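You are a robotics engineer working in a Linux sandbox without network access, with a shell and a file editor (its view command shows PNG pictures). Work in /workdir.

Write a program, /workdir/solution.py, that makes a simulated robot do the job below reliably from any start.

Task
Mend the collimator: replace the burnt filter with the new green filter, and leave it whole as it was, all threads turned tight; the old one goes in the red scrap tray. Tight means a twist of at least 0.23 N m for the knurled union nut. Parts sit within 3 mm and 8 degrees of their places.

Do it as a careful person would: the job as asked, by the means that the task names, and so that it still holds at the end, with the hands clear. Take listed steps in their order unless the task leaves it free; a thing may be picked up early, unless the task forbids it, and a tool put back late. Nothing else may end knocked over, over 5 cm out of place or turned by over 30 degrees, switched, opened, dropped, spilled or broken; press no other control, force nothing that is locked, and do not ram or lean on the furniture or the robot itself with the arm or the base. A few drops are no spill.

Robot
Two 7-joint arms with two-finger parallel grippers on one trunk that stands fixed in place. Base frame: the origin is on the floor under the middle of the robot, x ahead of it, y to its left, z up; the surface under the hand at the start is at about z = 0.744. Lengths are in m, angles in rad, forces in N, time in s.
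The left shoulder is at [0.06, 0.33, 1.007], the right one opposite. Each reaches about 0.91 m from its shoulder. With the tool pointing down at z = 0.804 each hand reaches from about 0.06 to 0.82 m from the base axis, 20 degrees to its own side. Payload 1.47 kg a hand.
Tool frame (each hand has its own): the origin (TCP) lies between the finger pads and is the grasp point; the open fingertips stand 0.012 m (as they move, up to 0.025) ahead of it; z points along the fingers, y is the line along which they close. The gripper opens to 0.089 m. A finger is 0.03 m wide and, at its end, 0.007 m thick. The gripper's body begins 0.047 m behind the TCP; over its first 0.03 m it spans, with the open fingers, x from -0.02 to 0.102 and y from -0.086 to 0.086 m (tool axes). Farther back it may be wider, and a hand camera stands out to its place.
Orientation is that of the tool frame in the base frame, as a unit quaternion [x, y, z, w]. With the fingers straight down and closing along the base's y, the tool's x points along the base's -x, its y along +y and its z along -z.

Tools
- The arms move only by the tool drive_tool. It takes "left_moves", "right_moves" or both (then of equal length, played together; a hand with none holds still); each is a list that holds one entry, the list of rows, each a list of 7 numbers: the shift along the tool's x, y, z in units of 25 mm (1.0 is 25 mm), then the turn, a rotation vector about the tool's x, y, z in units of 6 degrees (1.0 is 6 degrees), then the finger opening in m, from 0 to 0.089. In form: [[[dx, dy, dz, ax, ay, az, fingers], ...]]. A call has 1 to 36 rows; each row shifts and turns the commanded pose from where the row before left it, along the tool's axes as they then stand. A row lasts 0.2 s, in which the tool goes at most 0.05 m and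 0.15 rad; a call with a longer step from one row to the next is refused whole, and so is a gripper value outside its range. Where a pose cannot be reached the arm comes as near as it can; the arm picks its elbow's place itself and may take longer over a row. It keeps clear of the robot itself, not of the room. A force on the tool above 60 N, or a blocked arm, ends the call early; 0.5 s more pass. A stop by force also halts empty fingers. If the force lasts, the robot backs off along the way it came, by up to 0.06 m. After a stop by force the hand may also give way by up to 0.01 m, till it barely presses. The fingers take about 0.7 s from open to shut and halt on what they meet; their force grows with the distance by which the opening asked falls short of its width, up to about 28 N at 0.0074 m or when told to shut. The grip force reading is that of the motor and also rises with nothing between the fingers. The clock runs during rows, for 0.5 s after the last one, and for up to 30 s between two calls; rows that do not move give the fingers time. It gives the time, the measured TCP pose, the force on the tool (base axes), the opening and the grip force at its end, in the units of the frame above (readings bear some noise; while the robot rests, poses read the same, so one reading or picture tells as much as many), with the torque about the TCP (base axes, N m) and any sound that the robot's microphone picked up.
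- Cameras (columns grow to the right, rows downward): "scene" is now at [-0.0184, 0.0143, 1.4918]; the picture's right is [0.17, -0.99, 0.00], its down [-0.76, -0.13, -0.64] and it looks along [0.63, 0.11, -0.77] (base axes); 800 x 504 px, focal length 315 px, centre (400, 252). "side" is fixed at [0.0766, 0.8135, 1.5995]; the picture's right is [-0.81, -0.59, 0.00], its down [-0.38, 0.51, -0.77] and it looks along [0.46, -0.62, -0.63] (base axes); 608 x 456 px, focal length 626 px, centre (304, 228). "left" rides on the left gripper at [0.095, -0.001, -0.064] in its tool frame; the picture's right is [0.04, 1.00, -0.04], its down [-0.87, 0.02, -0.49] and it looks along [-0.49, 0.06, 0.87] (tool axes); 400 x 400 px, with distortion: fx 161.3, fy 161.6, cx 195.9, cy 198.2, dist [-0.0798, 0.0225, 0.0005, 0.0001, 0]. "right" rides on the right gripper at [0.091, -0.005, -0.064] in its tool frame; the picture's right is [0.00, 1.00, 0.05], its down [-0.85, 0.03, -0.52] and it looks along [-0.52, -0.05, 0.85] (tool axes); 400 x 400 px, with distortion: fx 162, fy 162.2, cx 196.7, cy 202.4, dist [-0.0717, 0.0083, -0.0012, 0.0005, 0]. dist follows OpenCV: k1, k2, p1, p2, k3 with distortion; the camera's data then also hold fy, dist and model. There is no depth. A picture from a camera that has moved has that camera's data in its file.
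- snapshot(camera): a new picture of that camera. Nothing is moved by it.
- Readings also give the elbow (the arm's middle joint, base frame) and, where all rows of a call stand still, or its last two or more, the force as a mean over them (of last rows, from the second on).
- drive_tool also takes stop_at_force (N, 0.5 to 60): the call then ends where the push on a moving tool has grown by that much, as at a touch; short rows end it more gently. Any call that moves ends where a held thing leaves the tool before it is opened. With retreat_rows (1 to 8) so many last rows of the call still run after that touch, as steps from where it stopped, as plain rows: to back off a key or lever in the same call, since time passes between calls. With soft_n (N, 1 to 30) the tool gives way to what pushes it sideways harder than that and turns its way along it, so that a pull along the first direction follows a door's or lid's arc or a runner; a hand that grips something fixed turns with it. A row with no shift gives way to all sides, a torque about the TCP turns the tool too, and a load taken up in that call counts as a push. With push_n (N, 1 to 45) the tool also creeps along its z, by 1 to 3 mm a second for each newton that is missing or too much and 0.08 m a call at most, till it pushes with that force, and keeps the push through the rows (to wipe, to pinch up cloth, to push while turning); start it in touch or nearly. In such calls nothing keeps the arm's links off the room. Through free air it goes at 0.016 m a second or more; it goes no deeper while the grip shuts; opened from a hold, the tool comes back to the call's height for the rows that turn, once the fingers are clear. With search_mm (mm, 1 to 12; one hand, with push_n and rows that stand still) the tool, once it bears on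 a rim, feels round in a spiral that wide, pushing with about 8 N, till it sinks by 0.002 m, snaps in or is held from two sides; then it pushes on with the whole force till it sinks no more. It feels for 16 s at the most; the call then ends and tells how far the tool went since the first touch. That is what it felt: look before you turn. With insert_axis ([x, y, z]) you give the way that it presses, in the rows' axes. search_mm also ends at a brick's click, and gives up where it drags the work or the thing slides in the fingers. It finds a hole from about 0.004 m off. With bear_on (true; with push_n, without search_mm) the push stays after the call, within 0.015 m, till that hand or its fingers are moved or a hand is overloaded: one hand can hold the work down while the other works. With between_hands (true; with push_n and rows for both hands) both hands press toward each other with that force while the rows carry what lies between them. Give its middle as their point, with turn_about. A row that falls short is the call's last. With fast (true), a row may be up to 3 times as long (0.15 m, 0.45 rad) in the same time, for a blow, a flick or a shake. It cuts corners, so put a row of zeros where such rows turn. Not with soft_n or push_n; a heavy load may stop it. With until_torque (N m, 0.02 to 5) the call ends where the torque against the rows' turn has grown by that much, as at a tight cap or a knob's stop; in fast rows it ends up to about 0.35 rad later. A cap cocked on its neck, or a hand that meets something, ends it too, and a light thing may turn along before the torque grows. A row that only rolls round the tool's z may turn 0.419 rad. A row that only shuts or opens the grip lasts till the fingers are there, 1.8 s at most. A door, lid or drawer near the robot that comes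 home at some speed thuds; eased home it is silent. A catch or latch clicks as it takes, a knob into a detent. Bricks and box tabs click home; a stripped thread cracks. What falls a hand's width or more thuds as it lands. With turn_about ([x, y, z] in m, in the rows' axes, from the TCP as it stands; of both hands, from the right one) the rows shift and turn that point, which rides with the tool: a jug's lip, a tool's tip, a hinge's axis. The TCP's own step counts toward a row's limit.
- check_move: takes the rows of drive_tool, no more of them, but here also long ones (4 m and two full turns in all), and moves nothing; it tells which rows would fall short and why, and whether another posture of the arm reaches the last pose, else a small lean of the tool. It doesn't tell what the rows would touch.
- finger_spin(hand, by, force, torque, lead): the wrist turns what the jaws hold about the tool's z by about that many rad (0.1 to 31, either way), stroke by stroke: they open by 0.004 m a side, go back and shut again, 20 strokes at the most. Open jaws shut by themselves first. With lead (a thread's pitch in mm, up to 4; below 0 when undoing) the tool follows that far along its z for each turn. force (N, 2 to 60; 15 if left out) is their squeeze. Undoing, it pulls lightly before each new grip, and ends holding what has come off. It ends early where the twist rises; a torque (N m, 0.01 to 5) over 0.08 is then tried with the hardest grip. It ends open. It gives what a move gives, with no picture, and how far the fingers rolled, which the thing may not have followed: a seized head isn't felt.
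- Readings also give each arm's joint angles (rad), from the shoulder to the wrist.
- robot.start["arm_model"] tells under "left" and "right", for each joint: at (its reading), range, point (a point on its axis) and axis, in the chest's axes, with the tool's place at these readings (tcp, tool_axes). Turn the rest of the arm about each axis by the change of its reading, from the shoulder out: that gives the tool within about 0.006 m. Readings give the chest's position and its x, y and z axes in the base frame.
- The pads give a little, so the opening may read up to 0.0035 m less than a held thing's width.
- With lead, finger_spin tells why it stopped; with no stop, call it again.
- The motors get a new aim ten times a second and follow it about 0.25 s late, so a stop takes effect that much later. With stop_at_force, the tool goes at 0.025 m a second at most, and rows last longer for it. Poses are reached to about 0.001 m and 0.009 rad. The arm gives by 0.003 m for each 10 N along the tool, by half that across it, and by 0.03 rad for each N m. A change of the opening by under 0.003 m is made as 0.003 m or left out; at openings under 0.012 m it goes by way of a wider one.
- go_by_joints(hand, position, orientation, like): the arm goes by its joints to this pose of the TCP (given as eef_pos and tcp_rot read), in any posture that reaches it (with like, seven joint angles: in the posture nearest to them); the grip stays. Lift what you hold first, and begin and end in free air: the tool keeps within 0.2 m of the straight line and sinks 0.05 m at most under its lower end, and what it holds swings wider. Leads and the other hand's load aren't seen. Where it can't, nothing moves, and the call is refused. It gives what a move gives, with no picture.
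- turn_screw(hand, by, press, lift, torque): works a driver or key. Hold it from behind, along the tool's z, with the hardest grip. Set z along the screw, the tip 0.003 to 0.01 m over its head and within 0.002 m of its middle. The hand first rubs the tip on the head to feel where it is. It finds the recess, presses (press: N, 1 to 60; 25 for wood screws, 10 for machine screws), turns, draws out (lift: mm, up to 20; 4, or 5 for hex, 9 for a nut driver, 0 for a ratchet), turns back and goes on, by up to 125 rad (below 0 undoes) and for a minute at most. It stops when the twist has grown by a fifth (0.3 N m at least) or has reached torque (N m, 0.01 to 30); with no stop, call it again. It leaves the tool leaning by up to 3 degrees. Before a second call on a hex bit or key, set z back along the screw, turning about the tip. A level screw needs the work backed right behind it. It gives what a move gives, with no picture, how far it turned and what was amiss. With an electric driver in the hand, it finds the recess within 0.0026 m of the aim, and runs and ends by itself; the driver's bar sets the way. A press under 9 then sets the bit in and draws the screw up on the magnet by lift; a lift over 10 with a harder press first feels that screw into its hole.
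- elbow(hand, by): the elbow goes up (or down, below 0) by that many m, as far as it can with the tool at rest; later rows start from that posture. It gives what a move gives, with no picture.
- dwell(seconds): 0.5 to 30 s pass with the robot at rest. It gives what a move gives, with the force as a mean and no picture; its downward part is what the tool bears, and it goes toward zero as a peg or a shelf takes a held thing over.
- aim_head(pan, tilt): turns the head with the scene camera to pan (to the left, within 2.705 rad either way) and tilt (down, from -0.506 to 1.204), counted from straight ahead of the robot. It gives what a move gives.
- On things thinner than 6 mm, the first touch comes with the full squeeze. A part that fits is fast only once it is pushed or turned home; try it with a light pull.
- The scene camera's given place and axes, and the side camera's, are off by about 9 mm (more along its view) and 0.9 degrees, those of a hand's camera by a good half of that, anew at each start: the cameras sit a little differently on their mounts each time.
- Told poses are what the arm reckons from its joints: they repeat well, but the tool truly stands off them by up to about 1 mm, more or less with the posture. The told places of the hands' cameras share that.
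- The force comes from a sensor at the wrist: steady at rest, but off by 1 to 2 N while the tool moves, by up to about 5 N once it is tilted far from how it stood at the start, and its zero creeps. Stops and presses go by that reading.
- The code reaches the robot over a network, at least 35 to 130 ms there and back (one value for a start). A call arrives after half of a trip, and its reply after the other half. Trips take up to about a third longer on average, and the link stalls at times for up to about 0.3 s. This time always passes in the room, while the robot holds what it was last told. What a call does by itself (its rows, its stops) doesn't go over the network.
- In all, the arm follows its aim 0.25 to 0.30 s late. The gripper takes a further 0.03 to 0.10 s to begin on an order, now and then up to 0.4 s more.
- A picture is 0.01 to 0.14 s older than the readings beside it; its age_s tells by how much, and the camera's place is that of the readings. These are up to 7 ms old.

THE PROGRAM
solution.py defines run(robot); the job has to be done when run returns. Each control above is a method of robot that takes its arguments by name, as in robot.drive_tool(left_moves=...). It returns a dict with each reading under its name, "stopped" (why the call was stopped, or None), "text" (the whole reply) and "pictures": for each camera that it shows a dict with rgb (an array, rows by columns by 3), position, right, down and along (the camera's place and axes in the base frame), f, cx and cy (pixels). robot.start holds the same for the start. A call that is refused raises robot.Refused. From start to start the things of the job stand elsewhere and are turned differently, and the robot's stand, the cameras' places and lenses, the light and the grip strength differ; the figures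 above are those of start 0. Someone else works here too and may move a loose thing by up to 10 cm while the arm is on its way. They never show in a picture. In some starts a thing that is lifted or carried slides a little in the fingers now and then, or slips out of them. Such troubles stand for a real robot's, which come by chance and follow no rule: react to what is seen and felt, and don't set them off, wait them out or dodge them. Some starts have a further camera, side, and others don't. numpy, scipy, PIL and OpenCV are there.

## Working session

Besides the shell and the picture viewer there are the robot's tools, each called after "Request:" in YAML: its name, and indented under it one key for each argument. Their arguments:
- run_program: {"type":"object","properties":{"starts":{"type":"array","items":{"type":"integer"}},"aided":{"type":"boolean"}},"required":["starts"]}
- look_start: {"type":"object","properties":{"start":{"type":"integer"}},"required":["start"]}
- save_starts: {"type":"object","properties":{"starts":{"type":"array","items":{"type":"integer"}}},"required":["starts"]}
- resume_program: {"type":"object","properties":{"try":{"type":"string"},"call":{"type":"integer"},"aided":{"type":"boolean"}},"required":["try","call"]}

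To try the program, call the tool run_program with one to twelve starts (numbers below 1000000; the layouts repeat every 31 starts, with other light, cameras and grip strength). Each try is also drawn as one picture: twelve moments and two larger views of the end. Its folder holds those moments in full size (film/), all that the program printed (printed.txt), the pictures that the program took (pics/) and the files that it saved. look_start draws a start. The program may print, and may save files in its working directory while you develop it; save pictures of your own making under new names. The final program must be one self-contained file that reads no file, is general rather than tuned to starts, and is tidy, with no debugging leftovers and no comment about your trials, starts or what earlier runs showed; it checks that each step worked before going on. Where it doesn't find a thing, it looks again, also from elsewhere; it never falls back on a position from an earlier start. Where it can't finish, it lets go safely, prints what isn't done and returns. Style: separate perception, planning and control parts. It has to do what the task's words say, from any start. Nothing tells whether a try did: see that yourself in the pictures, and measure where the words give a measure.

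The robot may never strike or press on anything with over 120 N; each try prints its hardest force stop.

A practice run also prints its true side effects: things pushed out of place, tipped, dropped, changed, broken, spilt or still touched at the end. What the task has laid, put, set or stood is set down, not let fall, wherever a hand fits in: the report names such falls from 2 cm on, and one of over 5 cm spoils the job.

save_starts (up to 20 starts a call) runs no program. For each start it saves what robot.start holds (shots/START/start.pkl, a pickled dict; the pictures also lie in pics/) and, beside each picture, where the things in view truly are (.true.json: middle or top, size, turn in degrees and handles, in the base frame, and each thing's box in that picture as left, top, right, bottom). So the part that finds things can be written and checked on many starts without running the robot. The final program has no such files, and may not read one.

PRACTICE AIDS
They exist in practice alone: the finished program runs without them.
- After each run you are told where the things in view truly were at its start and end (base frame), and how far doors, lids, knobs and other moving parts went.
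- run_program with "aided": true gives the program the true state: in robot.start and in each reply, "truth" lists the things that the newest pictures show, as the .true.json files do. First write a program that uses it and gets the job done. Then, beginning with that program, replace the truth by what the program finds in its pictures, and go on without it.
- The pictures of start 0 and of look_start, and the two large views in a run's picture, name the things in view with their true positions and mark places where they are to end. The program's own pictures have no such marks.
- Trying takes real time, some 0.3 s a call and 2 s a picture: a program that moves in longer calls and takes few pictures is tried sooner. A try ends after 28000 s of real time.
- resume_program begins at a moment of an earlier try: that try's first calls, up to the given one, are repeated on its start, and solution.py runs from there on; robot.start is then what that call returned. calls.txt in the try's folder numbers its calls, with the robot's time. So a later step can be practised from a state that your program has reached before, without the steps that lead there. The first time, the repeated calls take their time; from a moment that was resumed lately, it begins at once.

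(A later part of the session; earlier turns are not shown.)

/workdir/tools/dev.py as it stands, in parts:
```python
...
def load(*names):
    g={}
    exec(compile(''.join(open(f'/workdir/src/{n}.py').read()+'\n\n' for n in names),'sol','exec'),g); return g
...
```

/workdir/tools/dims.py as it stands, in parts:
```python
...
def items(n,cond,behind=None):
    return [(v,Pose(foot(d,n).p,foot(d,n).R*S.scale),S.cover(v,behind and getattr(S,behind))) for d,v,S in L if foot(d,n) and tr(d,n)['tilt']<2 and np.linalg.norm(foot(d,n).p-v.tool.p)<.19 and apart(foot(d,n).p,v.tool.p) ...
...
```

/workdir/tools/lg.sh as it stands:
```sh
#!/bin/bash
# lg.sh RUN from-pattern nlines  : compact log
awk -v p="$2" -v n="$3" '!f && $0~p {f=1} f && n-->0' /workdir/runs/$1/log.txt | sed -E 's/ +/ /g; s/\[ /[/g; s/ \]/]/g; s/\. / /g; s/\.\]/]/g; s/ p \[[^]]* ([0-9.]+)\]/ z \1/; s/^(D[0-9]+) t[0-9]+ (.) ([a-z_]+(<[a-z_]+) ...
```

Request:
run_program:
  starts: [0,7,2,3,4,5,6,8,9,10,11,12]
  aided: true

```text
start 0: the program ran to its end; ended at 460 s after 261 calls; force stops 0; side effects: none; picture: runs/012_start0/film.png
truly, at the start (base frame, m): collimator service stand middle [0.588, 0.057, 0.764], turned -86.0 degrees; green filter middle [0.467, 0.213, 0.756], turned 177.0 degrees; brass collimator tube middle [0.588, 0.057, 0.836], turned -86.0 degrees; knurled union nut middle [0.588, 0.057, 0.799], turned -86.0 degrees; red scrap tray top [0.6, -0.116, 0.749], turned 94.0 degrees; long-stemmed green ball middle [0.485, -0.276, 0.796], turned -27.0 degrees; service board middle [0.56, 0.219, 0.748], turned -84.0 degrees; crystallising dish middle [0.372, 0.02, 0.759], turned -90.0 degrees; red scrap tray middle [0.6, -0.116, 0.759], turned -86.0 degrees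; reagent jar middle [0.481, 0.448, 0.799], turned 121.0 degrees; lint-free cloth middle [0.633, -0.496, 0.855], its own corners [[0.729, -0.558, 0.855], [0.695, -0.404, 0.856], [0.541, -0.436, 0.857], [0.575, -0.589, 0.856]], 100% lying open
truly, at the end (base frame, m): collimator service stand middle [0.589, 0.057, 0.764], turned -86.0 degrees; green filter middle [0.589, 0.057, 0.789], turned 32.0 degrees; blue pinhole disc middle [0.589, 0.058, 0.801], turned -82.0 degrees; brass collimator tube middle [0.535, 0.161, 0.783], turned -113.0 degrees; knurled union nut middle [0.534, 0.208, 0.775], turned -176.0 degrees; burnt filter middle [0.599, -0.104, 0.756], turned -113.0 degrees; red scrap tray top [0.6, -0.116, 0.749], turned 94.0 degrees; reagent jar middle [0.481, 0.448, 0.799], turned 121.0 degrees; long-stemmed green ball middle [0.485, -0.276, 0.796], turned -27.0 degrees; lint-free cloth middle [0.633, -0.496, 0.855], its own corners [[0.729, -0.558, 0.855], [0.695, -0.404, 0.856], [0.541, -0.436, 0.857], [0.575, -0.589, 0.856]], 100% lying open; service board middle [0.56, 0.219, 0.748], turned -84.0 degrees
Trying again: the fingers met something on the way to the collimator tube.
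Trying again: the fingers met something on the way to the collimator tube.
Trying again: the fingers met something on the way to the collimator tube.
Trying again: the fingers met something on the way to the collimator tube.
Trying again: the fingers met something on the way to the collimator tube.
Trying again: the fingers met something on the way to the collimator tube.
Trying again: the fingers met something on the way to the collimator tube.
Trying again: the fingers met something on the way to the collimator tube.
Stopped: the collimator tube couldn't be brought to the service stand. Not done: put the other parts back; tighten the union nut.

start 7: the program ran to its end; ended at 435 s after 226 calls; force stops 0; side effects: none; picture: runs/012_start7/film.png
truly, at the start (base frame, m): collimator service stand middle [0.597, 0.017, 0.769], turned -88.0 degrees; green filter middle [0.623, 0.21, 0.764], turned -78.0 degrees; brass collimator tube middle [0.597, 0.017, 0.84], turned -88.0 degrees; knurled union nut middle [0.597, 0.017, 0.803], turned -88.0 degrees; red scrap tray top [0.646, -0.148, 0.753], turned 97.0 degrees; crystallising dish middle [0.516, -0.103, 0.764], turned -131.0 degrees; reagent jar middle [0.502, -0.296, 0.803], turned -116.0 degrees; red scrap tray middle [0.646, -0.148, 0.763], turned -83.0 degrees; lab bottle middle [0.555, 0.412, 0.82], turned 119.0 degrees; service board middle [0.64, 0.166, 0.753], turned -89.0 degrees
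truly, at the end (base frame, m): collimator service stand middle [0.597, 0.017, 0.769], turned -88.0 degrees; green filter middle [0.598, 0.017, 0.793], turned -80.0 degrees; blue pinhole disc middle [0.598, 0.016, 0.805], turned -88.0 degrees; brass collimator tube middle [0.598, 0.016, 0.84], turned -88.0 degrees; knurled union nut middle [0.597, 0.017, 0.803], turned 7.0 degrees; burnt filter middle [0.646, -0.15, 0.761], turned -121.0 degrees; red scrap tray top [0.646, -0.148, 0.753], turned 97.0 degrees; lab bottle middle [0.555, 0.412, 0.82], turned 119.0 degrees; reagent jar middle [0.502, -0.296, 0.803], turned -116.0 degrees; lint-free cloth middle [0.716, -0.524, 0.86], its own corners [[0.816, -0.58, 0.86], [0.773, -0.429, 0.861], [0.622, -0.469, 0.862], [0.664, -0.62, 0.86]], 100% lying open

start 2: the program ran to its end; ended at 589 s after 329 calls; force stops 0; side effects: none; picture: runs/012_start2/film.png
truly, at the start (base frame, m): collimator service stand middle [0.691, 0.054, 0.754], turned -91.0 degrees; green filter middle [0.546, 0.199, 0.749], turned -9.0 degrees; brass collimator tube middle [0.691, 0.054, 0.827], turned -91.0 degrees; knurled union nut middle [0.691, 0.054, 0.789], turned -91.0 degrees; red scrap tray top [0.652, -0.162, 0.738], turned 63.0 degrees; solvent bottle middle [0.495, 0.468, 0.839], turned 123.0 degrees; service board middle [0.603, 0.226, 0.738], turned -97.0 degrees; crystallising dish middle [0.473, -0.04, 0.748], turned -128.0 degrees; red scrap tray middle [0.652, -0.162, 0.747], turned -117.0 degrees
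truly, at the end (base frame, m): collimator service stand middle [0.691, 0.054, 0.754], turned -91.0 degrees; green filter middle [0.691, 0.054, 0.779], turned -69.0 degrees; blue pinhole disc middle [0.692, 0.054, 0.791], turned -95.0 degrees; brass collimator tube middle [0.692, 0.054, 0.827], turned -101.0 degrees; knurled union nut middle [0.65, 0.148, 0.764], turned -9.0 degrees; burnt filter middle [0.651, -0.161, 0.746], turned -129.0 degrees; red scrap tray top [0.652, -0.162, 0.738], turned 63.0 degrees; solvent bottle middle [0.496, 0.469, 0.839], turned 123.0 degrees; lint-free cloth middle [0.698, -0.479, 0.845], its own corners [[0.795, -0.539, 0.845], [0.759, -0.386, 0.846], [0.605, -0.42, 0.847], [0.642, -0.573, 0.846]], 100% lying open
Trying again: the union nut slipped out.
Trying again: the union nut slipped out.
Trying again: the union nut slipped out.
Stopped: the union nut isn't to be found. Not done: put the other parts back; tighten the union nut.

start 3: the program ran to its end; ended at 545 s after 284 calls; force stops 0; side effects: none; picture: runs/012_start3/film.png
truly, at the start (base frame, m): collimator service stand middle [0.674, 0.009, 0.762], turned -76.0 degrees; green filter middle [0.631, 0.156, 0.757], turned -62.0 degrees; brass collimator tube middle [0.674, 0.009, 0.834], turned -76.0 degrees; knurled union nut middle [0.674, 0.009, 0.797], turned -76.0 degrees; red scrap tray top [0.701, -0.156, 0.746], turned 129.0 degrees; crystallising dish middle [0.474, -0.05, 0.758], turned -127.0 degrees; red scrap tray middle [0.701, -0.156, 0.757], turned -51.0 degrees; solvent bottle middle [0.528, 0.418, 0.847], turned -24.0 degrees; service board middle [0.652, 0.17, 0.746], turned -86.0 degrees; lint-free cloth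 middle [0.769, -0.535, 0.853], its own corners [[0.871, -0.587, 0.853], [0.822, -0.438, 0.854], [0.672, -0.484, 0.854], [0.721, -0.634, 0.853]], 100% lying open
truly, at the end (base frame, m): collimator service stand middle [0.673, 0.01, 0.762], turned -76.0 degrees; green filter middle [0.673, 0.01, 0.786], turned -87.0 degrees; blue pinhole disc middle [0.672, 0.01, 0.799], turned -64.0 degrees; brass collimator tube middle [0.672, 0.01, 0.834], turned -77.0 degrees; knurled union nut middle [0.669, 0.231, 0.773], turned -176.0 degrees; burnt filter middle [0.702, -0.159, 0.754], turned -91.0 degrees; red scrap tray top [0.701, -0.156, 0.746], turned 129.0 degrees; solvent bottle middle [0.528, 0.418, 0.847], turned -24.0 degrees
Trying again: the green filter slipped out.
Trying again: the collimator tube doesn't go into its seat.
Trying again: the union nut slipped out.
Stopped: there is no place within reach for the union nut. Not done: put the other parts back; tighten the union nut.

start 4: the program ran to its end; ended at 547 s after 273 calls; force stops 0; side effects: dish s30 tipped; dish s30 was pushed out of place; picture: runs/012_start4/film.png
truly, at the start (base frame, m): collimator service stand middle [0.581, -0.046, 0.762], turned -139.0 degrees; green filter middle [0.573, 0.18, 0.757], turned -90.0 degrees; brass collimator tube middle [0.581, -0.046, 0.834], turned -139.0 degrees; knurled union nut middle [0.581, -0.046, 0.797], turned -139.0 degrees; red scrap tray top [0.585, -0.212, 0.746], turned 98.0 degrees; service board middle [0.547, 0.148, 0.746], turned -81.0 degrees; crystallising dish middle [0.401, -0.044, 0.757], turned -155.0 degrees; red scrap tray middle [0.585, -0.212, 0.756], turned -82.0 degrees
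truly, at the end (base frame, m): collimator service stand middle [0.581, -0.046, 0.762], turned -139.0 degrees; green filter middle [0.573, 0.18, 0.757], turned -90.0 degrees; brass collimator tube middle [0.581, -0.046, 0.834], turned -138.0 degrees; knurled union nut middle [0.581, -0.046, 0.802], turned -29.0 degrees; red scrap tray top [0.585, -0.212, 0.746], turned 98.0 degrees; lint-free cloth middle [0.609, -0.562, 0.853], its own corners [[0.704, -0.626, 0.853], [0.673, -0.472, 0.854], [0.519, -0.5, 0.855], [0.55, -0.654, 0.853]], 100% lying open
Trying again: the union nut slipped out.
Trying again: the left arm doesn't get to its pose.
Stopped: the union nut isn't to be found. Not done: open the collimator; put the burnt filter in the tray; fit the green filter; put the other parts back; tighten the union nut.

start 5: the program ran to its end; ended at 539 s after 280 calls; force stops 0; side effects: none; picture: runs/012_start5/film.png
truly, at the start (base frame, m): collimator service stand middle [0.701, -0.071, 0.761], turned -103.0 degrees; green filter middle [0.724, 0.031, 0.753], turned 3.0 degrees; brass collimator tube middle [0.701, -0.071, 0.828], turned -103.0 degrees; knurled union nut middle [0.701, -0.071, 0.794], turned -103.0 degrees; red scrap tray top [0.637, -0.266, 0.746], turned 130.0 degrees; solvent bottle middle [0.446, -0.452, 0.847], turned 55.0 degrees; crystallising dish middle [0.528, -0.078, 0.758], turned -125.0 degrees; red scrap tray middle [0.637, -0.266, 0.756], turned -50.0 degrees; service board middle [0.688, 0.114, 0.746], turned -91.0 degrees
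truly, at the end (base frame, m): collimator service stand middle [0.702, -0.071, 0.761], turned -103.0 degrees; green filter middle [0.702, -0.071, 0.784], turned 125.0 degrees; blue pinhole disc middle [0.701, -0.071, 0.795], turned -128.0 degrees; brass collimator tube middle [0.752, 0.059, 0.778], turned -20.0 degrees; knurled union nut middle [0.629, 0.138, 0.771], turned -93.0 degrees; burnt filter middle [0.639, -0.262, 0.753], turned -83.0 degrees; red scrap tray top [0.637, -0.266, 0.746], turned 130.0 degrees; solvent bottle middle [0.446, -0.452, 0.847], turned 55.0 degrees; lint-free cloth middle [0.654, -0.589, 0.853], its own corners [[0.745, -0.659, 0.853], [0.724, -0.503, 0.854], [0.568, -0.521, 0.855], [0.589, -0.677, 0.854]], 100% lying open
Trying again: the pinhole disc slipped out.
Trying again: the collimator tube doesn't go into its seat.
Trying again: the collimator tube doesn't go into its seat.
Trying again: the collimator tube doesn't go into its seat.
Trying again: the collimator tube doesn't go into its seat.
Trying again: the collimator tube doesn't go into its seat.
Trying again: the collimator tube doesn't go into its seat.
Stopped: the collimator tube couldn't be brought to the service stand. Not done: put the other parts back; tighten the union nut.

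start 6: the program ran to its end; ended at 359 s after 199 calls; force stops 0; side effects: none; picture: runs/012_start6/film.png
truly, at the start (base frame, m): collimator service stand middle [0.651, 0.048, 0.768], turned -111.0 degrees; green filter middle [0.614, 0.208, 0.764], turned -34.0 degrees; brass collimator tube middle [0.651, 0.048, 0.839], turned -111.0 degrees; knurled union nut middle [0.651, 0.048, 0.803], turned -111.0 degrees; red scrap tray top [0.639, -0.137, 0.752], turned 54.0 degrees; bench cleaner spray middle [0.528, 0.428, 0.883], turned 99.0 degrees; crystallising dish middle [0.497, -0.012, 0.763], turned -64.0 degrees; conical flask middle [0.499, -0.351, 0.821], turned 102.0 degrees; service board middle [0.67, 0.215, 0.752], turned -103.0 degrees; red scrap tray middle [0.639, -0.137, 0.763], turned -126.0 degrees; long-stemmed green ball middle [0.651, 0.481, 0.804], turned 90.0 degrees
truly, at the end (base frame, m): collimator service stand middle [0.651, 0.048, 0.768], turned -112.0 degrees; green filter middle [0.651, 0.048, 0.792], turned -13.0 degrees; blue pinhole disc middle [0.651, 0.048, 0.804], turned 60.0 degrees; brass collimator tube middle [0.651, 0.048, 0.839], turned -112.0 degrees; knurled union nut middle [0.651, 0.048, 0.803], turned 106.0 degrees; burnt filter middle [0.633, -0.132, 0.76], turned -125.0 degrees; red scrap tray top [0.639, -0.137, 0.752], turned 54.0 degrees; bench cleaner spray middle [0.528, 0.428, 0.883], turned 99.0 degrees; conical flask middle [0.499, -0.351, 0.821], turned 102.0 degrees; lint-free cloth middle [0.712, -0.503, 0.859], its own corners [[0.807, -0.568, 0.859], [0.777, -0.413, 0.86], [0.622, -0.44, 0.861], [0.652, -0.594, 0.859]], 100% lying open; long-stemmed green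 ball middle [0.651, 0.481, 0.804], turned 90.0 degrees
truly, parts that move: white sample mailer right inner wall turns from 90 (shut) to 0 (open) degrees: -0 at the start, -0 to -0 on the way, -0 at the end

start 8: the program ran to its end; ended at 393 s after 216 calls; force stops 0; side effects: none; picture: runs/012_start8/film.png
truly, at the start (base frame, m): collimator service stand middle [0.648, -0.056, 0.761], turned -67.0 degrees; green filter middle [0.54, 0.112, 0.757], turned -100.0 degrees; brass collimator tube middle [0.648, -0.056, 0.829], turned -67.0 degrees; knurled union nut middle [0.648, -0.056, 0.795], turned -89.0 degrees; red scrap tray top [0.628, -0.211, 0.746], turned 105.0 degrees; crystallising dish middle [0.463, -0.054, 0.757], turned -104.0 degrees; service board middle [0.599, 0.122, 0.746], turned -68.0 degrees; red scrap tray middle [0.628, -0.211, 0.755], turned -75.0 degrees
truly, at the end (base frame, m): collimator service stand middle [0.648, -0.057, 0.761], turned -67.0 degrees; green filter middle [0.648, -0.056, 0.784], turned -83.0 degrees; brass collimator tube middle [0.648, -0.057, 0.829], turned -67.0 degrees; knurled union nut middle [0.648, -0.057, 0.794], turned -111.0 degrees; burnt filter middle [0.63, -0.21, 0.753], turned -79.0 degrees; red scrap tray top [0.628, -0.211, 0.746], turned 105.0 degrees

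start 9: the program ran to its end; ended at 607 s after 362 calls; force stops 0; side effects: none; picture: runs/012_start9/film.png
truly, at the start (base frame, m): collimator service stand middle [0.589, 0.13, 0.755], turned -106.0 degrees; green filter middle [0.636, 0.268, 0.75], turned -122.0 degrees; brass collimator tube middle [0.589, 0.13, 0.827], turned -106.0 degrees; knurled union nut middle [0.589, 0.13, 0.79], turned -106.0 degrees; red scrap tray top [0.631, -0.031, 0.739], turned 67.0 degrees; service board middle [0.57, 0.304, 0.738], turned -90.0 degrees; lab beaker middle [0.475, 0.526, 0.782], turned 48.0 degrees; red scrap tray middle [0.631, -0.031, 0.75], turned -113.0 degrees; crystallising dish middle [0.389, 0.093, 0.75], turned -83.0 degrees; lint-free cloth middle [0.686, -0.395, 0.845], its own corners [[0.787, -0.45, 0.845], [0.742, -0.299, 0.846], [0.591, -0.341, 0.847], [0.635, -0.492, 0.846]], 100% lying open; laundry basket middle [0.74, 0.542, 0.778], turned -175.0 degrees; blue lab t-shirt middle [0.762, 0.553, 0.782], its own corners (two of the hem, then the upper outer ends) [[0.745, 0.645, 0.742], [0.782, 0.544, 0.74], [0.626, 0.621, 0.75], [0.816, 0.627, 0.739]], the middle of its top edge [0.74, 0.439, 0.743], 12% lying open
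truly, at the end (base frame, m): collimator service stand middle [0.589, 0.13, 0.755], turned -106.0 degrees; green filter middle [0.589, 0.13, 0.779], turned -68.0 degrees; brass collimator tube middle [0.59, 0.129, 0.827], turned -2.0 degrees; knurled union nut middle [0.525, 0.33, 0.766], turned -148.0 degrees; burnt filter middle [0.635, -0.032, 0.747], turned -108.0 degrees; red scrap tray top [0.631, -0.031, 0.739], turned 67.0 degrees; lab beaker middle [0.475, 0.526, 0.782], turned 48.0 degrees; lint-free cloth middle [0.686, -0.395, 0.845], its own corners [[0.787, -0.45, 0.845], [0.742, -0.299, 0.846], [0.591, -0.341, 0.847], [0.635, -0.492, 0.846]], 100% lying open; service board middle [0.57, 0.304, 0.738], turned -90.0 degrees
Trying again: the union nut slipped out.
Stopped: the union nut isn't to be found. Not done: put the other parts back; tighten the union nut.

start 10: the program ran to its end; ended at 395 s after 216 calls; force stops 0; side effects: none; picture: runs/012_start10/film.png
truly, at the start (base frame, m): collimator service stand middle [0.592, -0.1, 0.752], turned -85.0 degrees; green filter middle [0.589, 0.003, 0.748], turned 117.0 degrees; brass collimator tube middle [0.592, -0.1, 0.822], turned -85.0 degrees; knurled union nut middle [0.592, -0.1, 0.786], turned -85.0 degrees; red scrap tray top [0.57, -0.248, 0.737], turned 113.0 degrees; solvent bottle middle [0.403, -0.403, 0.837], turned -81.0 degrees; red scrap tray middle [0.57, -0.248, 0.747], turned -67.0 degrees; crystallising dish middle [0.406, -0.137, 0.749], turned -50.0 degrees; service board middle [0.573, 0.065, 0.737], turned -78.0 degrees; long-stemmed green ball middle [0.524, 0.283, 0.788], turned -35.0 degrees; lint-free cloth middle [0.673, -0.626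, 0.843], its own corners [[0.77, -0.687, 0.843], [0.735, -0.534, 0.844], [0.581, -0.566, 0.845], [0.616, -0.719, 0.844]], 100% lying open
truly, at the end (base frame, m): collimator service stand middle [0.592, -0.1, 0.752], turned -85.0 degrees; green filter middle [0.592, -0.1, 0.776], turned 56.0 degrees; brass collimator tube middle [0.593, -0.101, 0.822], turned -79.0 degrees; knurled union nut middle [0.592, -0.1, 0.786], turned -160.0 degrees; burnt filter middle [0.57, -0.247, 0.744], turned -82.0 degrees; red scrap tray top [0.571, -0.247, 0.737], turned 113.0 degrees; solvent bottle middle [0.403, -0.403, 0.837], turned -81.0 degrees; long-stemmed green ball middle [0.524, 0.283, 0.788], turned -35.0 degrees; red scrap tray middle [0.571, -0.247, 0.747], turned -67.0 degrees; crystallising dish middle [0.406, -0.137, 0.749], turned -50.0 degrees

start 11: the program ran to its end; ended at 355 s after 199 calls; force stops 0; side effects: none; picture: runs/012_start11/film.png
truly, at the start (base frame, m): collimator service stand middle [0.638, -0.016, 0.755], turned -93.0 degrees; green filter middle [0.572, 0.199, 0.75], turned -124.0 degrees; brass collimator tube middle [0.638, -0.016, 0.824], turned -93.0 degrees; knurled union nut middle [0.638, -0.016, 0.789], turned 15.0 degrees; red scrap tray top [0.517, -0.214, 0.739], turned 56.0 degrees; red scrap tray middle [0.517, -0.214, 0.749], turned -124.0 degrees; lint-free cloth middle [0.604, -0.565, 0.846], its own corners [[0.693, -0.637, 0.846], [0.677, -0.481, 0.847], [0.52, -0.494, 0.848], [0.536, -0.65, 0.847]], 100% lying open; conical flask middle [0.371, -0.446, 0.808], turned -73.0 degrees; solvent bottle middle [0.479, 0.357, 0.841], turned 81.0 degrees; crystallising dish middle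 [0.41, -0.054, 0.752], turned -76.0 degrees; sponge middle [0.797, -0.585, 0.862]; service board middle [0.623, 0.153, 0.739], turned -102.0 degrees; collimator leaflet middle [0.892, -0.093, 0.868], turned -99.0 degrees
truly, at the end (base frame, m): collimator service stand middle [0.638, -0.015, 0.755], turned -93.0 degrees; green filter middle [0.638, -0.015, 0.778], turned -125.0 degrees; blue pinhole disc middle [0.638, -0.015, 0.79], turned -93.0 degrees; brass collimator tube middle [0.638, -0.015, 0.824], turned -93.0 degrees; knurled union nut middle [0.638, -0.015, 0.788], turned -169.0 degrees; burnt filter middle [0.519, -0.216, 0.747], turned -95.0 degrees; red scrap tray top [0.517, -0.214, 0.739], turned 56.0 degrees; solvent bottle middle [0.479, 0.357, 0.841], turned 81.0 degrees; conical flask middle [0.371, -0.446, 0.808], turned -73.0 degrees; lint-free cloth middle [0.604, -0.565, 0.846], its own corners [[0.693, -0.637, 0.846], [0.677, -0.481, 0.847], [0.52, -0.494, 0.848], [0.536, -0.65, 0.847]], 100% lying open; red scrap tray middle [0.517, -0.214, 0.749], turned -124.0 degrees

start 12: the program ran to its end; ended at 495 s after 280 calls; force stops 0; side effects: none; picture: runs/012_start12/film.png
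truly, at the start (base frame, m): collimator service stand middle [0.683, -0.053, 0.768], turned -93.0 degrees; green filter middle [0.536, 0.152, 0.764], turned 2.0 degrees; brass collimator tube middle [0.683, -0.053, 0.837], turned -93.0 degrees; knurled union nut middle [0.683, -0.053, 0.801], turned -93.0 degrees; red scrap tray top [0.598, -0.192, 0.753], turned 77.0 degrees; crystallising dish middle [0.436, -0.022, 0.764], turned -48.0 degrees; reagent jar middle [0.518, 0.318, 0.804], turned -41.0 degrees; red scrap tray middle [0.598, -0.192, 0.763], turned -103.0 degrees; service board middle [0.581, 0.109, 0.752], turned -95.0 degrees; long-stemmed green ball middle [0.658, -0.388, 0.801], turned -178.0 degrees
truly, at the end (base frame, m): collimator service stand middle [0.682, -0.052, 0.768], turned -94.0 degrees; green filter middle [0.682, -0.052, 0.791], turned 100.0 degrees; blue pinhole disc middle [0.682, -0.052, 0.803], turned -86.0 degrees; brass collimator tube middle [0.682, -0.052, 0.837], turned -93.0 degrees; knurled union nut middle [0.682, -0.052, 0.801], turned -91.0 degrees; burnt filter middle [0.599, -0.194, 0.76], turned -172.0 degrees; red scrap tray top [0.598, -0.192, 0.753], turned 77.0 degrees; reagent jar middle [0.518, 0.318, 0.804], turned -41.0 degrees; lint-free cloth middle [0.598, -0.59, 0.859], its own corners [[0.689, -0.66, 0.859], [0.668, -0.504, 0.86], [0.512, -0.522, 0.861], [0.533, -0.678, 0.86]], 100% lying open; long-stemmed green ball middle [0.658, -0.388, 0.801], turned -178.0 degrees
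Trying again: the union nut slipped out.
Trying again: the fingers met something on the way to the union nut.
```

```bash
cd /workdir; for s in 0 7 2 3 4 5 6 8 9 10 11 12; do grep '< survey' runs/012_start$s/log.txt | tail -1 | sed -E 's/array//g; s/ +/ /g' | cut -c1-200; done; for s in 2 3 4 5 9 12; do echo "== $s"; tools/lg.sh 012_start$s '' 2000 200 | grep -B3 '> back_off' | grep -v '^V' | head -12; done
```

```text
< survey scale 1.033 [([0.3, 1. , 5.4, 1.8, 3.8, 1. ]), ([ 2.2, -1. , -5.4, -5.6, 6.7, -2.5])] ['err [0.7 0.4 1.6] yaw -86.0', 'err [0.2 0.3 1.6] yaw -84.0', 'err [0. 0.8 1.6] yaw -86.0']
< survey scale 1.024 [([-3.7, 2.8, -0.4, -6.9, -0. , -6.4]), ([ 1.8, 2.1, -11.8, 8.6, 7.2, -6.2])] ['err [ 0. -0.3 -1.2] yaw -88.0', 'err [ 0.6 0.1 -1.2] yaw -89.0', 'err [ 1.3 -1.3 -1.2] yaw -83.0']
< survey scale 1.043 [([ 3. , -2.2, -12.9, 9.3, 1.2, 1.6]), ([-3.2, 0.8, -6.2, 3.3, 2.4, 5.3])] ['err [-0.6 0.3 -0.9] yaw -91.0', 'err [-0.4 -0.2 -0.9] yaw -97.0', 'err [-2. 1. -0.9] yaw -117.0']
< survey scale 1.042 [([ 0.6, -0.2, 3.8, -1.7, 5.1, 1.7]), ([ 3.3, -5.2, -7.9, -5.2, 5.1, 1.7])] ['err [-0. 0.1 -0.8] yaw -76.0', 'err [ 0.1 0.1 -0.8] yaw -86.0', 'err [ 2.2 0.7 -0.8] yaw -51.0']
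< survey scale 1.035 [([ -2.3, -4.4, 7.3, 1.1, -5.5, -11.8]), ([ 0.8, -3.1, -7. , -1.5, 4.6, 3.2])] ['err [-0.4 -0.8 0.2] yaw -139.0', 'err [ 0.1 -1.2 0.2] yaw -81.0', 'err [ 0.3 -2.9 0.2] yaw -82.0']
< survey scale 0.966 [([-2.5, 0.4, -4.1, -0.4, 3.2, 12. ]), ([ 4. , -0.2, 3.1, -9.1, 8.8, -3.9])] ['err [-0.2 0.2 -0.6] yaw -103.0', 'err [-0.6 0.3 -0.6] yaw -91.0', 'err [ 1. 3.8 -0.6] yaw -50.0']
< survey scale 1.022 [([ 5. , -0.3, -6.5, 0.2, 4.4, -1.8]), ([ 0.5, 3.7, -5.3, 4.7, 4.3, -6.2])] ['err [ 0. -0.3 0.2] yaw -111.0', 'err [-0.2 -0.6 0.2] yaw -103.0', 'err [-0.1 0.5 0.2] yaw -126.0']
< survey scale 0.975 [([-1.9, 6.2, 4.3, -6.8, 2.4, -6.7]), ([ 2.8, 3.9, 2.4, 15.8, 0.9, 10.7])] ['err [-0.4 0.1 -1.3] yaw -67.0', 'err [ 0.2 0.4 -1.3] yaw -68.0', 'err [-0.4 1.1 -1.3] yaw -75.0']
< survey scale 1.035 [([-1.5, 2.7, 3.8, -7.9, 1.9, 6.3]), ([ 3.1, 3. , -4.9, 1.2, 7. , 5. ])] ['err [-0.1 0.1 -1.1] yaw -106.0', 'err [ 0.5 -0.5 -1.1] yaw -90.0', 'err [ 0.8 3.1 -1.1] yaw -113.0']
< survey scale 1.009 [([-3.5, -1.8, -2.9, 0.1, 0.5, -4.7]), ([-1.6, 0.5, -6.7, 1. , -9.4, 13.8])] ['err [-0.1 -0.9 0.4] yaw -85.0', 'err [ 0.5 -0.5 0.4] yaw -78.0', 'err [3.4 1.9 0.4] yaw -67.0']
< survey scale 0.995 [([ -0.8, 0.9, 5.1, -15.7, 5.8, -5.3]), ([ 4.7, -0.9, -1.4, -3. , 0.6, 4.2])] ['err [-0. 0.5 -1.1] yaw -93.0', 'err [-0.3 0.2 -1.1] yaw -102.0', 'err [ 4. 2.9 -1.1] yaw -124.0']
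< survey scale 0.993 [([ 1.7, -1.1, 0.3, 4.3, 8.9, -4.2]), ([-0.4, 3.7, -1.3, 4.8, 10.4, 2.2])] ['err [-0.1 -0.1 -0.7] yaw -93.0', 'err [0.4 0.3 0.3] yaw -95.0', 'err [-2.2 0.2 0.3] yaw -103.0']
== 2
D212 l jaws<grip n1 z 794.3 e [-0.2 0.1 0.7] er [4 4 -2] roll -1.77 tilt 0.17 F [-0.1 -0.5 -0.1] Tz 0.00 w 45.2 
D213 l feel<lift n5 z 814.4 e [0.1 -0.1 0.6] er [2 0 -1] roll -1.77 tilt 0.17 F [0.2 -0.4 -1.1] Tz -0.01 w 45.2 
D214 l go<travel n20 z 924.6 e [-38.1 192.5 -2] er [-4 8 -1533] roll -1.77 tilt 0.17 F [0.2 -0.4 -0.4] Tz -0.02 w 0.0 stopped in row 6 (left hand): the held thing left the tool; the comman 
> back_off union nut
--
 S track board True share 1.00 moved [0.1 0.1 0] err [0.1 -0.1 -0.9] yaw -97.0
D235 l go<travel n20 z 832.2 e [-0.1 0.1 -0.4] er [-1 2 1] roll -0.65 tilt 1.10 F [0.6 -1 -0.4] Tz 0.03 w 12.3 stopped in row 20 (left hand): the held thing left the tool; the comma 
> back_off union nut
--
 S track board True share 1.00 moved [-0.1 0 0] err [0 -0.1 -0.9] yaw -97.0
D270 l go<travel n20 z 983.5 e [0.2 -0.1 151.1] er [-1 -1 -1] roll -0.56 tilt 1.10 F [0.7 -0.9 -0.3] Tz 0.02 w 0.0 stopped in row 12 (left hand): the held thing left the tool; the comma heard: thud
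> back_off union nut
== 3
 S follow green filter True share 0.93 moved [-0.3 -0.2 0] err [-0.1 0.1 0] lean 0/0
D149 l feel<lift n5 z 799 e [0 0.1 -0.1] er [-1 2 2] roll 0.15 F [-0.2 -0.2 -0.2] Tz 0.00 w 26.4 
D150 l go<travel n11 z 849 e [-19.2 67.5 0.5] er [0 0 89] roll 0.14 F [-0.3 0.2 -0.1] Tz 0.00 w 0.0 stopped in row 7 (left hand): the held thing left the tool; the comman 
> back_off green filter
--
D219 l feel<touch_down n8 z 851.3 e [0.6 -0.4 7.2] er [-1 1 -4] roll 0.12 tilt 0.17 F [0 -0.1 1] Tz 0.00 w 13.2 stopped in row 6 (left hand): the force on the tool changed by as much 
< touch_down 2.20
D220 l insert n5 z 851.1 e [1.2 -0.2 0] er [-6 -3 30] roll 0.15 tilt 0.18 F [-0.2 0.1 4.2] Tz -0.01 w 13.2 
> back_off collimator tube
--
D235 l jaws<grip n1 z 800.7 e [-0.2 0.3 -0.6] er [-1 3 6] roll -1.43 tilt 0.17 F [0.2 0 0.1] Tz 0.02 w 45.2 
D236 l feel<lift n5 z 820.2 e [-0.4 0.2 -0.9] er [-1 3 4] roll -1.43 tilt 0.17 F [-0.2 0 -0.8] Tz 0.02 w 45.2 
== 4
D67 r turn_by<stroke n11 z 832.2 e [-0.1 0.3 -0.4] er [-2 2 -3] roll 2.38 F [0.2 -0.2 -0.2] Tz 0.01 w 44.8 
D68 r feel<lifts_off n6 z 839.3 e [-0.3 0.5 -0.2] er [-2 2 -4] roll 2.39 F [-0.1 0.3 -1.1] Tz 0.00 w 44.8 
D69 r feel<lift n18 z 865.6 e [0.3 -0.3 -63.2] er [-2 0 -3] roll 2.40 F [0 0.1 -0.2] Tz 0.00 w 13.2 stopped in row 6 (right hand): the held thing left the tool; the comma 
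> back_off union nut
--
D186 l go<travel n4 z 939.9 e [0.1 0.4 77.9] er [-2 3 -2] roll -0.74 tilt 0.60 F [1.1 -0.2 1.9] Tz 0.03 w 70.0 
D187 l go<travel n4 z 939.8 e [0.1 0.4 77.8] er [-2 3 -2] roll -0.74 tilt 0.60 F [1.1 -0.3 1.8] Tz 0.04 w 70.0 
! search: Mishap("the left arm doesn't get to its pose")
> back_off union nut
== 5
 S follow pinhole disc True share 0.72 moved [-0.6 -1 0] err [-1 0.2 -0.4] lean 0/0
D178 l feel<lift n5 z 802 e [-0.3 0.3 -0.1] er [-2 2 -2] roll -0.10 tilt 0.34 F [-1.2 -0.2 -0.4] Tz 0.02 w 0.0 stopped in row 5 (left hand): the held thing left the tool; the comman 
> back_off pinhole disc
--
D232 l feel<touch_down n9 z 846.3 e [0.3 0.5 8.2] er [-2 -3 6] roll 0.06 tilt 0.34 F [0.2 -0.4 0.5] Tz 0.04 w 12.1 stopped in row 6 (left hand): the force on the tool changed by as much 
< touch_down 3.23
D233 l insert n5 z 848.4 e [7.4 -3.2 2.2] er [1 5 2] roll 0.05 tilt 0.34 F [-1.8 0.7 3.3] Tz 0.05 w 12.1 
> back_off collimator tube
--
D239 l feel<touch_down n8 z 846.1 e [0.3 -0.5 8] er [-1 -3 -2] roll 0.06 tilt 0.34 F [0.6 -0.9 0.5] Tz 0.05 w 12.1 stopped in row 6 (left hand): the force on the tool changed by as much 
< touch_down 3.03
D240 l insert n5 z 848.4 e [6.6 -3.2 2.4] er [-1 -2 -8] roll 0.04 tilt 0.34 F [-1.4 1.2 3.8] Tz 0.03 w 12.1 
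== 9
D289 l jaws<grip n1 z 794 e [-0.4 0.4 -0.1] er [0 -1 -1] roll -0.31 F [0.3 -0.2 -0.4] Tz -0.01 w 44.3 
D290 l feel<lift n5 z 814.6 e [-0.2 0.1 0.5] er [0 -1 -1] roll -0.31 F [0.1 0.1 -1.8] Tz 0.00 w 44.3 
D291 l go<travel n16 z 887.8 e [-68 195.7 -37.7] er [-3 5 52] roll -0.30 F [0.3 0.1 -0.6] Tz 0.01 w 0.0 stopped in row 4 (left hand): the held thing left the tool; the comman 
> back_off union nut
== 12
D174 r jaws<grip n1 z 808.2 e [0 -0.1 0.9] er [0 -1 -2] roll -0.08 tilt 0.17 F [-0.5 0.2 1.8] Tz -0.01 w 43.2 
D175 r feel<lift n5 z 827.5 e [-0.1 0.3 0.1] er [1 1 -1] roll -0.07 tilt 0.17 F [0 -0.1 -0.9] Tz -0.01 w 43.2 
D176 r go<travel n13 z 934.5 e [-56.8 135.5 -1.3] er [2 -2 209] roll -0.06 tilt 0.17 F [0.4 0 -0.1] Tz 0.01 w 0.0 stopped in row 6 (right hand): the held thing left the tool; the comma 
> back_off union nut
--
 S follow union nut True share 0.37 moved [4.4 1.2 0] err [9.3 24.4 2.2] lean 83/90
D190 l go<reach_round n2 z 836.7 e [0.1 0.1 0.5] er [-6 4 1] roll 0.41 F [0.7 0.4 0.1] Tz 0.00 w 60.8 
D191 l feel<reach_round n9 z 816.2 e [1.3 -0.2 21.4] er [-8 4 3] roll 0.41 F [0.8 0 1.4] Tz 0.01 w 61.2 stopped in row 7 (left hand): the force on the tool changed by as much 
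> back_off union nut
```

```bash
cd /workdir && cat tools/dev.py; tools/lg.sh 012_start2 'D214 ' 75 170 | grep -v '^V' | grep -v 'S track'
```

```text
import pickle,glob,sys,numpy as np,cv2
np.set_printoptions(precision=2,suppress=True,linewidth=200)
def load(*names):
    g={}
    exec(compile(''.join(open(f'/workdir/src/{n}.py').read()+'\n\n' for n in names),'sol','exec'),g); return g
def sheet(ims,cols,out='a'):
    h=max(i.shape[0] for i in ims);w=max(i.shape[1] for i in ims)
    M=np.zeros((h*((len(ims)+cols-1)//cols),w*cols,3),np.uint8)
    for k,i in enumerate(ims): M[k//cols*h:k//cols*h+i.shape[0],k%cols*w:k%cols*w+i.shape[1]]=i if i.ndim==3 else i[...,None]
    cv2.imwrite(f'/workdir/tmp/{out}.png',M[...,::-1])
def zoom(rgb,c,half,k,pts=(),label='',gamma=1):
    hx,hy=half if hasattr(half,'__len__') else (half,half)
    A=np.array([[k,0,-(c[0]-hx)*k],[0,k,-(c[1]-hy)*k]],float)
    if gamma!=1: rgb=(255*(rgb/255.)**gamma).astype(np.uint8)
    im=cv2.warpAffine(rgb,A,(int(2*hx*k),int(2*hy*k)),flags=cv2.INTER_CUBIC)
    for P,col in pts:
        for p in np.reshape(P,(-1,2)):
            if np.isfinite(p).all(): cv2.circle(im,tuple(np.round((A[:,:2]@p+A[:,2])*16).astype(int)),12,col,-1,cv2.LINE_AA,4)
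    cv2.putText(im,label,(2,11),0,0.4,(255,255,0))
    return im
def saved(G,run,k):
    d=pickle.load(open(f'/workdir/runs/{run}/v{k:03d}.pkl' if isinstance(k,int) else k,'rb')); d['rgb']=cv2.imdecode(d['rgb'],1); rgb=d['rgb']
    v=G['View'](d,G['Pose'](d['tcp'],d['R']),d['w'],d['mount']); S=G['Scene'](); st=d['state']; S.table,S.scale,S.strangers=st['table'],st['scale'],st['strangers']
    for t in S.parts+S.slabs:
        p,sz=st['things'][t.name]; t.pose=p and G['Pose'](*p)
        if sz is not None: t.size=sz
        else: t.resize(S.scale)
    S.stack=[p for n in st['stack'] for p in S.parts if p.name==n]; d['u8']=rgb
    return d,v,S
def tr(d,name): return next((t for k,t in d['truth'].items() if name in k),None)
D214 l go<travel n20 z 924.6 e [-38.1 192.5 -2] er [-4 8 -1533] roll -1.77 tilt 0.17 F [0.2 -0.4 -0.4] Tz -0.02 w 0.0 stopped in row 6 (left hand): the held thing left th
> back_off union nut
D215 l jaws<back_off n1 z 924.8 e [0.4 0 0.2] er [-2 -1 0] roll -1.77 tilt 0.17 F [0.1 -0.4 -0.2] Tz 0.00 w 57.6 
D216 l feel<back_off n3 z 935.2 e [0.1 0.2 0.5] er [-1 -1 0] roll -1.77 tilt 0.17 F [0 -0.5 -0.3] Tz 0.00 w 57.6 
> search union nut
D217 l go<travel n14 z 892.7 e [-0.3 -0.4 -0.4] er [-2 -1 -2] roll 0.09 tilt 0.45 F [-0.1 -0.2 -0.1] Tz 0.01 w 88.4 
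D219 l go<travel n16 z 853 e [-0.2 0.2 -0.3] er [1 -1 3] roll 2.08 tilt 0.60 F [0.2 0.1 -0.2] Tz 0.01 w 69.6 
D221 l go<travel n3 z 853.3 e [-0.2 0.8 0] er [-3 5 1] roll 2.22 tilt 0.60 F [0.3 0 -0.2] Tz 0.02 w 69.6 
D223 l go<travel n3 z 853.7 e [0.1 -0.3 0.4] er [0 1 1] roll 2.09 tilt 0.60 F [0.4 0 -0.4] Tz 0.03 w 69.6 
 S inspect union nut True share 0.73 moved [-14 -65.5 -110.4] err [-0.2 -1.4 -3.7] lean 92/90
D225 l go<travel n6 z 822.6 e [-0.8 0.4 -1] er [6 -1 0] roll 1.59 F [0.1 -0.2 -0.2] Tz 0.00 w 63.6 
 S follow union nut True share 0.51 moved [-1.6 -6.1 0] err [-1.8 -7.5 -3.7] lean 92/90
D227 l go<reach_round n2 z 815.6 e [0 -0.2 0] er [5 -4 0] roll 1.61 F [0.1 -0.2 -0.2] Tz 0.00 w 63.6 
D228 l feel<reach_round n9 z 771.4 e [0 0 -0.2] er [6 -1 0] roll 1.62 F [0 -0.4 -0.2] Tz 0.01 w 63.6 
D229 l jaws<grip n1 z 771.5 e [-0.2 -0.2 -0.1] er [-5 -2 0] roll 1.61 F [-0.2 -0.1 -0.1] Tz 0.00 w 43.9 
D230 l feel<lift n5 z 791.4 e [0.2 -0.1 -0.1] er [-3 -2 0] roll 1.60 F [0.2 -0.2 -1.2] Tz 0.00 w 43.9 
D231 l go<travel n28 z 832.7 e [0.3 0.3 0.1] er [2 3 5] roll -0.68 tilt 1.10 F [0.7 -0.7 -1.3] Tz -0.01 w 43.9 
D233 l go<travel n20 z 983 e [-0.1 0.2 -0.1] er [2 -2 -1] roll 0.33 tilt 0.45 F [0 -0.3 -1.3] Tz 0.02 w 43.9 
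D235 l go<travel n20 z 832.2 e [-0.1 0.1 -0.4] er [-1 2 1] roll -0.65 tilt 1.10 F [0.6 -1 -0.4] Tz 0.03 w 12.3 stopped in row 20 (left hand): the held thing left the tool
> back_off union nut
D236 l jaws<back_off n1 z 832.5 e [0.2 -0.1 0.4] er [0 0 0] roll -0.65 tilt 1.10 F [0.6 -0.9 -0.4] Tz 0.02 w 56.8 
D237 l feel<back_off n17 z 913 e [-0.7 1.2 -0.1] er [0 1 0] roll -0.55 tilt 1.10 F [0.7 -1.1 -0.7] Tz 0.03 w 56.8 
> search union nut
D238 l go<travel n8 z 892.8 e [-0.6 0.3 -0.3] er [2 -4 -3] roll 0.36 tilt 0.45 F [0 -0.3 -0.3] Tz 0.03 w 88.8 
D240 l go<travel n11 z 860.2 e [-0.1 0 -0.6] er [-2 3 0] roll -1.57 tilt 0.30 F [0.4 -0.7 -0.1] Tz -0.02 w 69.9 
D242 l go<travel n15 z 862.9 e [0.1 0.7 -0.5] er [4 3 1] roll 0.82 F [0.2 -0.3 -0.1] Tz 0.00 w 69.9 
D244 l go<travel n10 z 863.3 e [-0.2 0 -0.1] er [6 -1 0] roll -0.29 F [0.3 -0.3 -0.1] Tz 0.00 w 69.9 
 S inspect union nut False share 0.40 moved [0 0 0] err [39 -37.1 48.1] lean 29/90
D246 l go<travel n10 z 853.3 e [-0.5 0 0] er [-3 2 -1] roll 0.87 tilt 0.60 F [0.1 -0.3 -0.2] Tz 0.02 w 69.9 
D248 l go<travel n8 z 863.5 e [-0.1 -0.3 0.1] er [2 -1 -4] roll -0.55 F [0.1 -0.4 -0.2] Tz 0.00 w 69.9 
D250 l go<travel n5 z 863.2 e [0 0.1 -0.2] er [0 4 0] roll 0.27 F [0.3 -0.3 -0.2] Tz 0.01 w 69.9 
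 S inspect union nut True share 0.66 moved [-50 43.4 -27.7] err [-0.1 -0.1 0.5] lean 88/90
D252 l go<travel n6 z 828.4 e [0.4 0.4 0.5] er [3 1 0] roll -0.11 F [0.2 -0.3 0] Tz 0.01 w 62.8 
 S follow union nut True share 0.64 moved [-0.5 0.3 0] err [-0.5 0.2 0.5] lean 88/90
D254 l go<reach_round n2 z 819.6 e [0 0 -0.3] er [3 1 0] roll -0.11 F [0.2 -0.1 -0.2] Tz 0.01 w 62.8 
D255 l feel<reach_round n9 z 776.7 e [0.2 0.7 -0.2] er [3 1 0] roll -0.07 F [0.1 -0.4 0.1] Tz 0.01 w 62.8 
D256 l jaws<grip n1 z 776.8 e [-0.1 0.1 0] er [0 1 0] roll -0.07 F [0.3 -0.5 0] Tz 0.01 w 44.5 
D257 l feel<lift n5 z 796.9 e [-0.1 0.2 0.1] er [0 1 0] roll -0.08 F [0.1 -0.4 -1] Tz 0.00 w 44.5 
D258 l go<travel n14 z 832.2 e [0.1 -0.9 -0.2] er [-3 -7 3] roll -0.66 tilt 1.11 F [0.7 -0.9 -1.1] Tz 0.01 w 44.5 
D260 l go<travel n20 z 982.4 e [-0.2 -1.4 -0.7] er [-1 -2 4] roll 0.34 tilt 0.45 F [0 -0.1 -1.2] Tz 0.03 w 44.5 
D262 l go<travel n20 z 832.2 e [0.5 0.9 -0.2] er [5 -1 2] roll -0.64 tilt 1.10 F [0.7 -1.1 -1.1] Tz 0.04 w 44.5 
D264 l go<travel n20 z 983 e [-0.5 0.2 -0.1] er [4 0 1] roll 0.33 tilt 0.45 F [0.1 -0.3 -1.1] Tz 0.02 w 44.5 
D266 l go<travel n20 z 832.5 e [-0.2 -0.3 0.1] er [-5 4 1] roll -0.69 tilt 1.10 F [0.6 -0.9 -1] Tz 0.03 w 44.5 
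```

View /workdir/runs/012_start2/film.png

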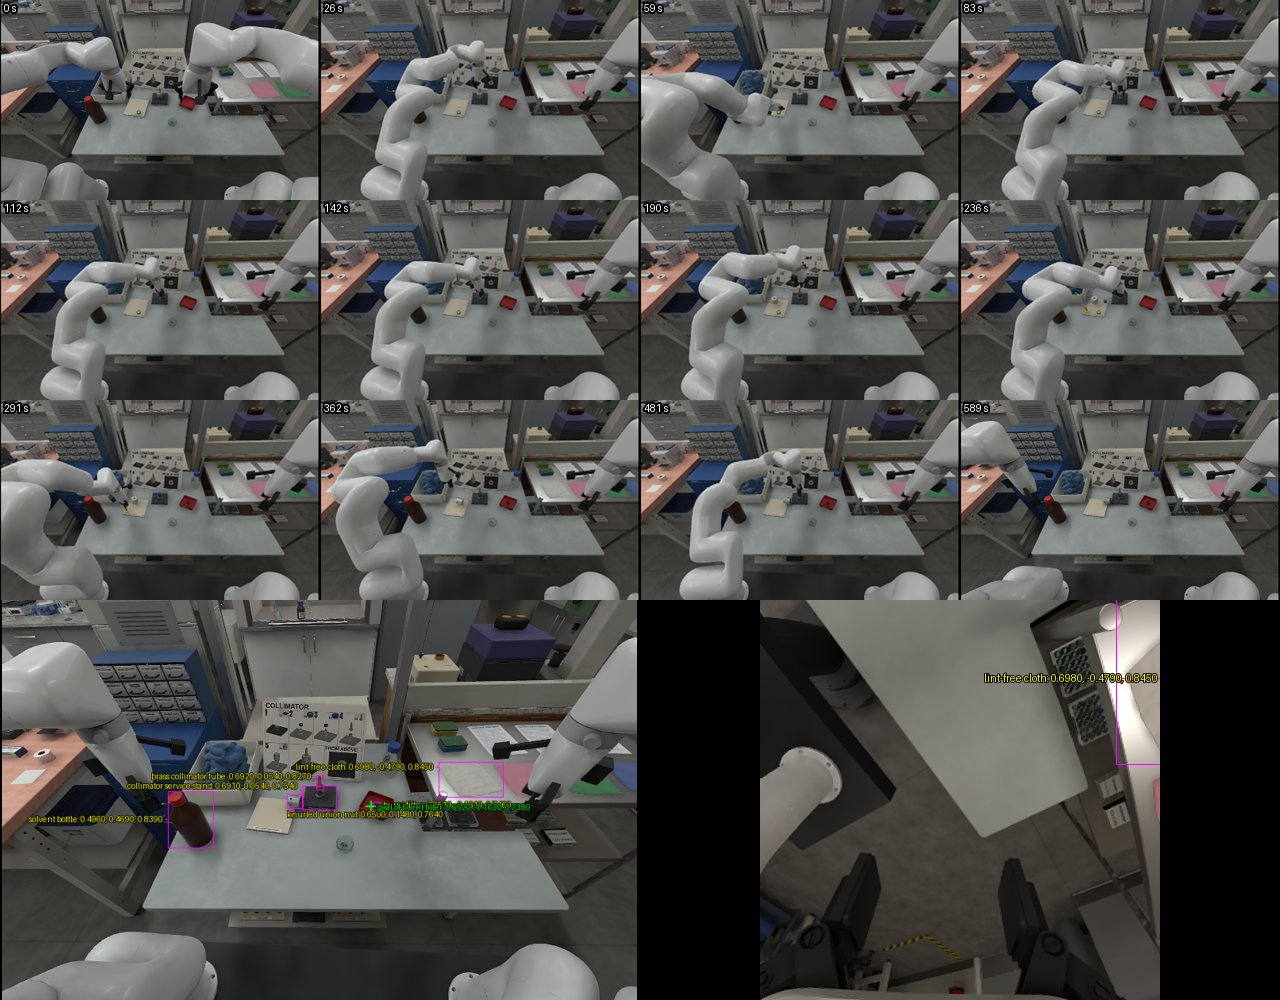

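```bash
cd /workdir && cat > tools/trace.py <<'P'
"""trace.py run name from_v to_v: truth of a thing over the looks"""
import sys,pickle,glob,numpy as np
run,name,a,b=sys.argv[1],sys.argv[2],int(sys.argv[3]),int(sys.argv[4]); last=None
for k in range(a,b+1):
    try: d=pickle.load(open(f'/workdir/runs/{run}/v{k:03d}.pkl','rb'))
    except FileNotFoundError: break
    t=next((t for n,t in d['truth'].items() if name in n),None)
    s=t and '%s tilt %s yaw %s'%(np.round(np.array(t['centre'])*1e3,1),t.get('tilt'),t['yaw'])
    if s!=last: print(k,d['who'][:22],s)
    last=s
P
grep -n -A6 'D214 ' runs/012_start2/log.txt | grep V; python3 tools/trace.py 012_start2 'union nut' 45 120; echo; python3 tools/trace.py 012_start9 'union nut' 60 120; echo; python3 tools/trace.py 012_start12 'union nut' 40 120;  echo; python3 tools/trace.py 012_start3 'union nut' 50 120
```

```text
316-V54 call218 overlook<search<back_off
45 lift [651. 244. 765.] tilt 0 yaw -171.0
54 overlook<search<back_o [643. 203. 764.] tilt 90 yaw 164.0
59 bring_over [644. 177. 820.] tilt 153 yaw 8.0
60 overlook<keep_sight<br [568. 233. 972.] tilt 116 yaw 61.0
61 overlook<search<back_o [605. 213. 764.] tilt 90 yaw 51.0
69 bring_over [644. 175. 812.] tilt 27 yaw 80.0
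70 overlook<keep_sight<br [564. 232. 964.] tilt 64 yaw 101.0
71 bring_over [645. 177. 810.] tilt 24 yaw 80.0
72 overlook<keep_sight<br [563. 234. 963.] tilt 61 yaw 103.0
73 bring_over [644. 175. 810.] tilt 23 yaw 80.0
74 overlook<keep_sight<br [564. 233. 962.] tilt 61 yaw 103.0
75 overlook<search<back_o [650. 148. 764.] tilt 91 yaw -9.0

60 overlook<keep_sight<br [521. 326. 766.] tilt 0 yaw -143.0
92 overlook<search<back_o [525. 330. 766.] tilt 0 yaw -148.0

40 lift [626.  83. 779.] tilt 0 yaw 179.0
44 overlook<search<back_o [636. 125. 778.] tilt 90 yaw 169.0
49 overlook<search<back_o [634. 125. 778.] tilt 89 yaw 169.0
54 bring_over [601.  66. 826.] tilt 26 yaw 167.0
55 overlook<search<set_do [598.  55. 779.] tilt 0 yaw 166.0
60 bring_over [682. -54. 906.] tilt 0 yaw 162.0

50 sight<reach_round [705. 194. 773.] tilt 0 yaw -35.0
56 overlook<search<back_o [592. 163. 773.] tilt 180 yaw -116.0
64 bring_over [708. 137. 822.] tilt 117 yaw 127.0
65 overlook<keep_sight<br [615. 180. 974.] tilt 154 yaw 155.0
66 bring_over [708. 137. 821.] tilt 117 yaw 136.0
67 overlook<keep_sight<br [615. 180. 974.] tilt 154 yaw 160.0
68 bring_over [708. 138. 821.] tilt 117 yaw 136.0
69 overlook<keep_sight<br [614. 181. 973.] tilt 154 yaw 160.0
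70 bring_over [707. 137. 821.] tilt 117 yaw 136.0
71 overlook<keep_sight<br [615. 181. 975.] tilt 155 yaw 160.0
72 bring_over<leave [677. 208. 821.] tilt 117 yaw -133.0
73 overlook<keep_sight<br [615. 180. 974.] tilt 154 yaw 160.0
74 bring_over<leave [676. 208. 819.] tilt 113 yaw -131.0
```

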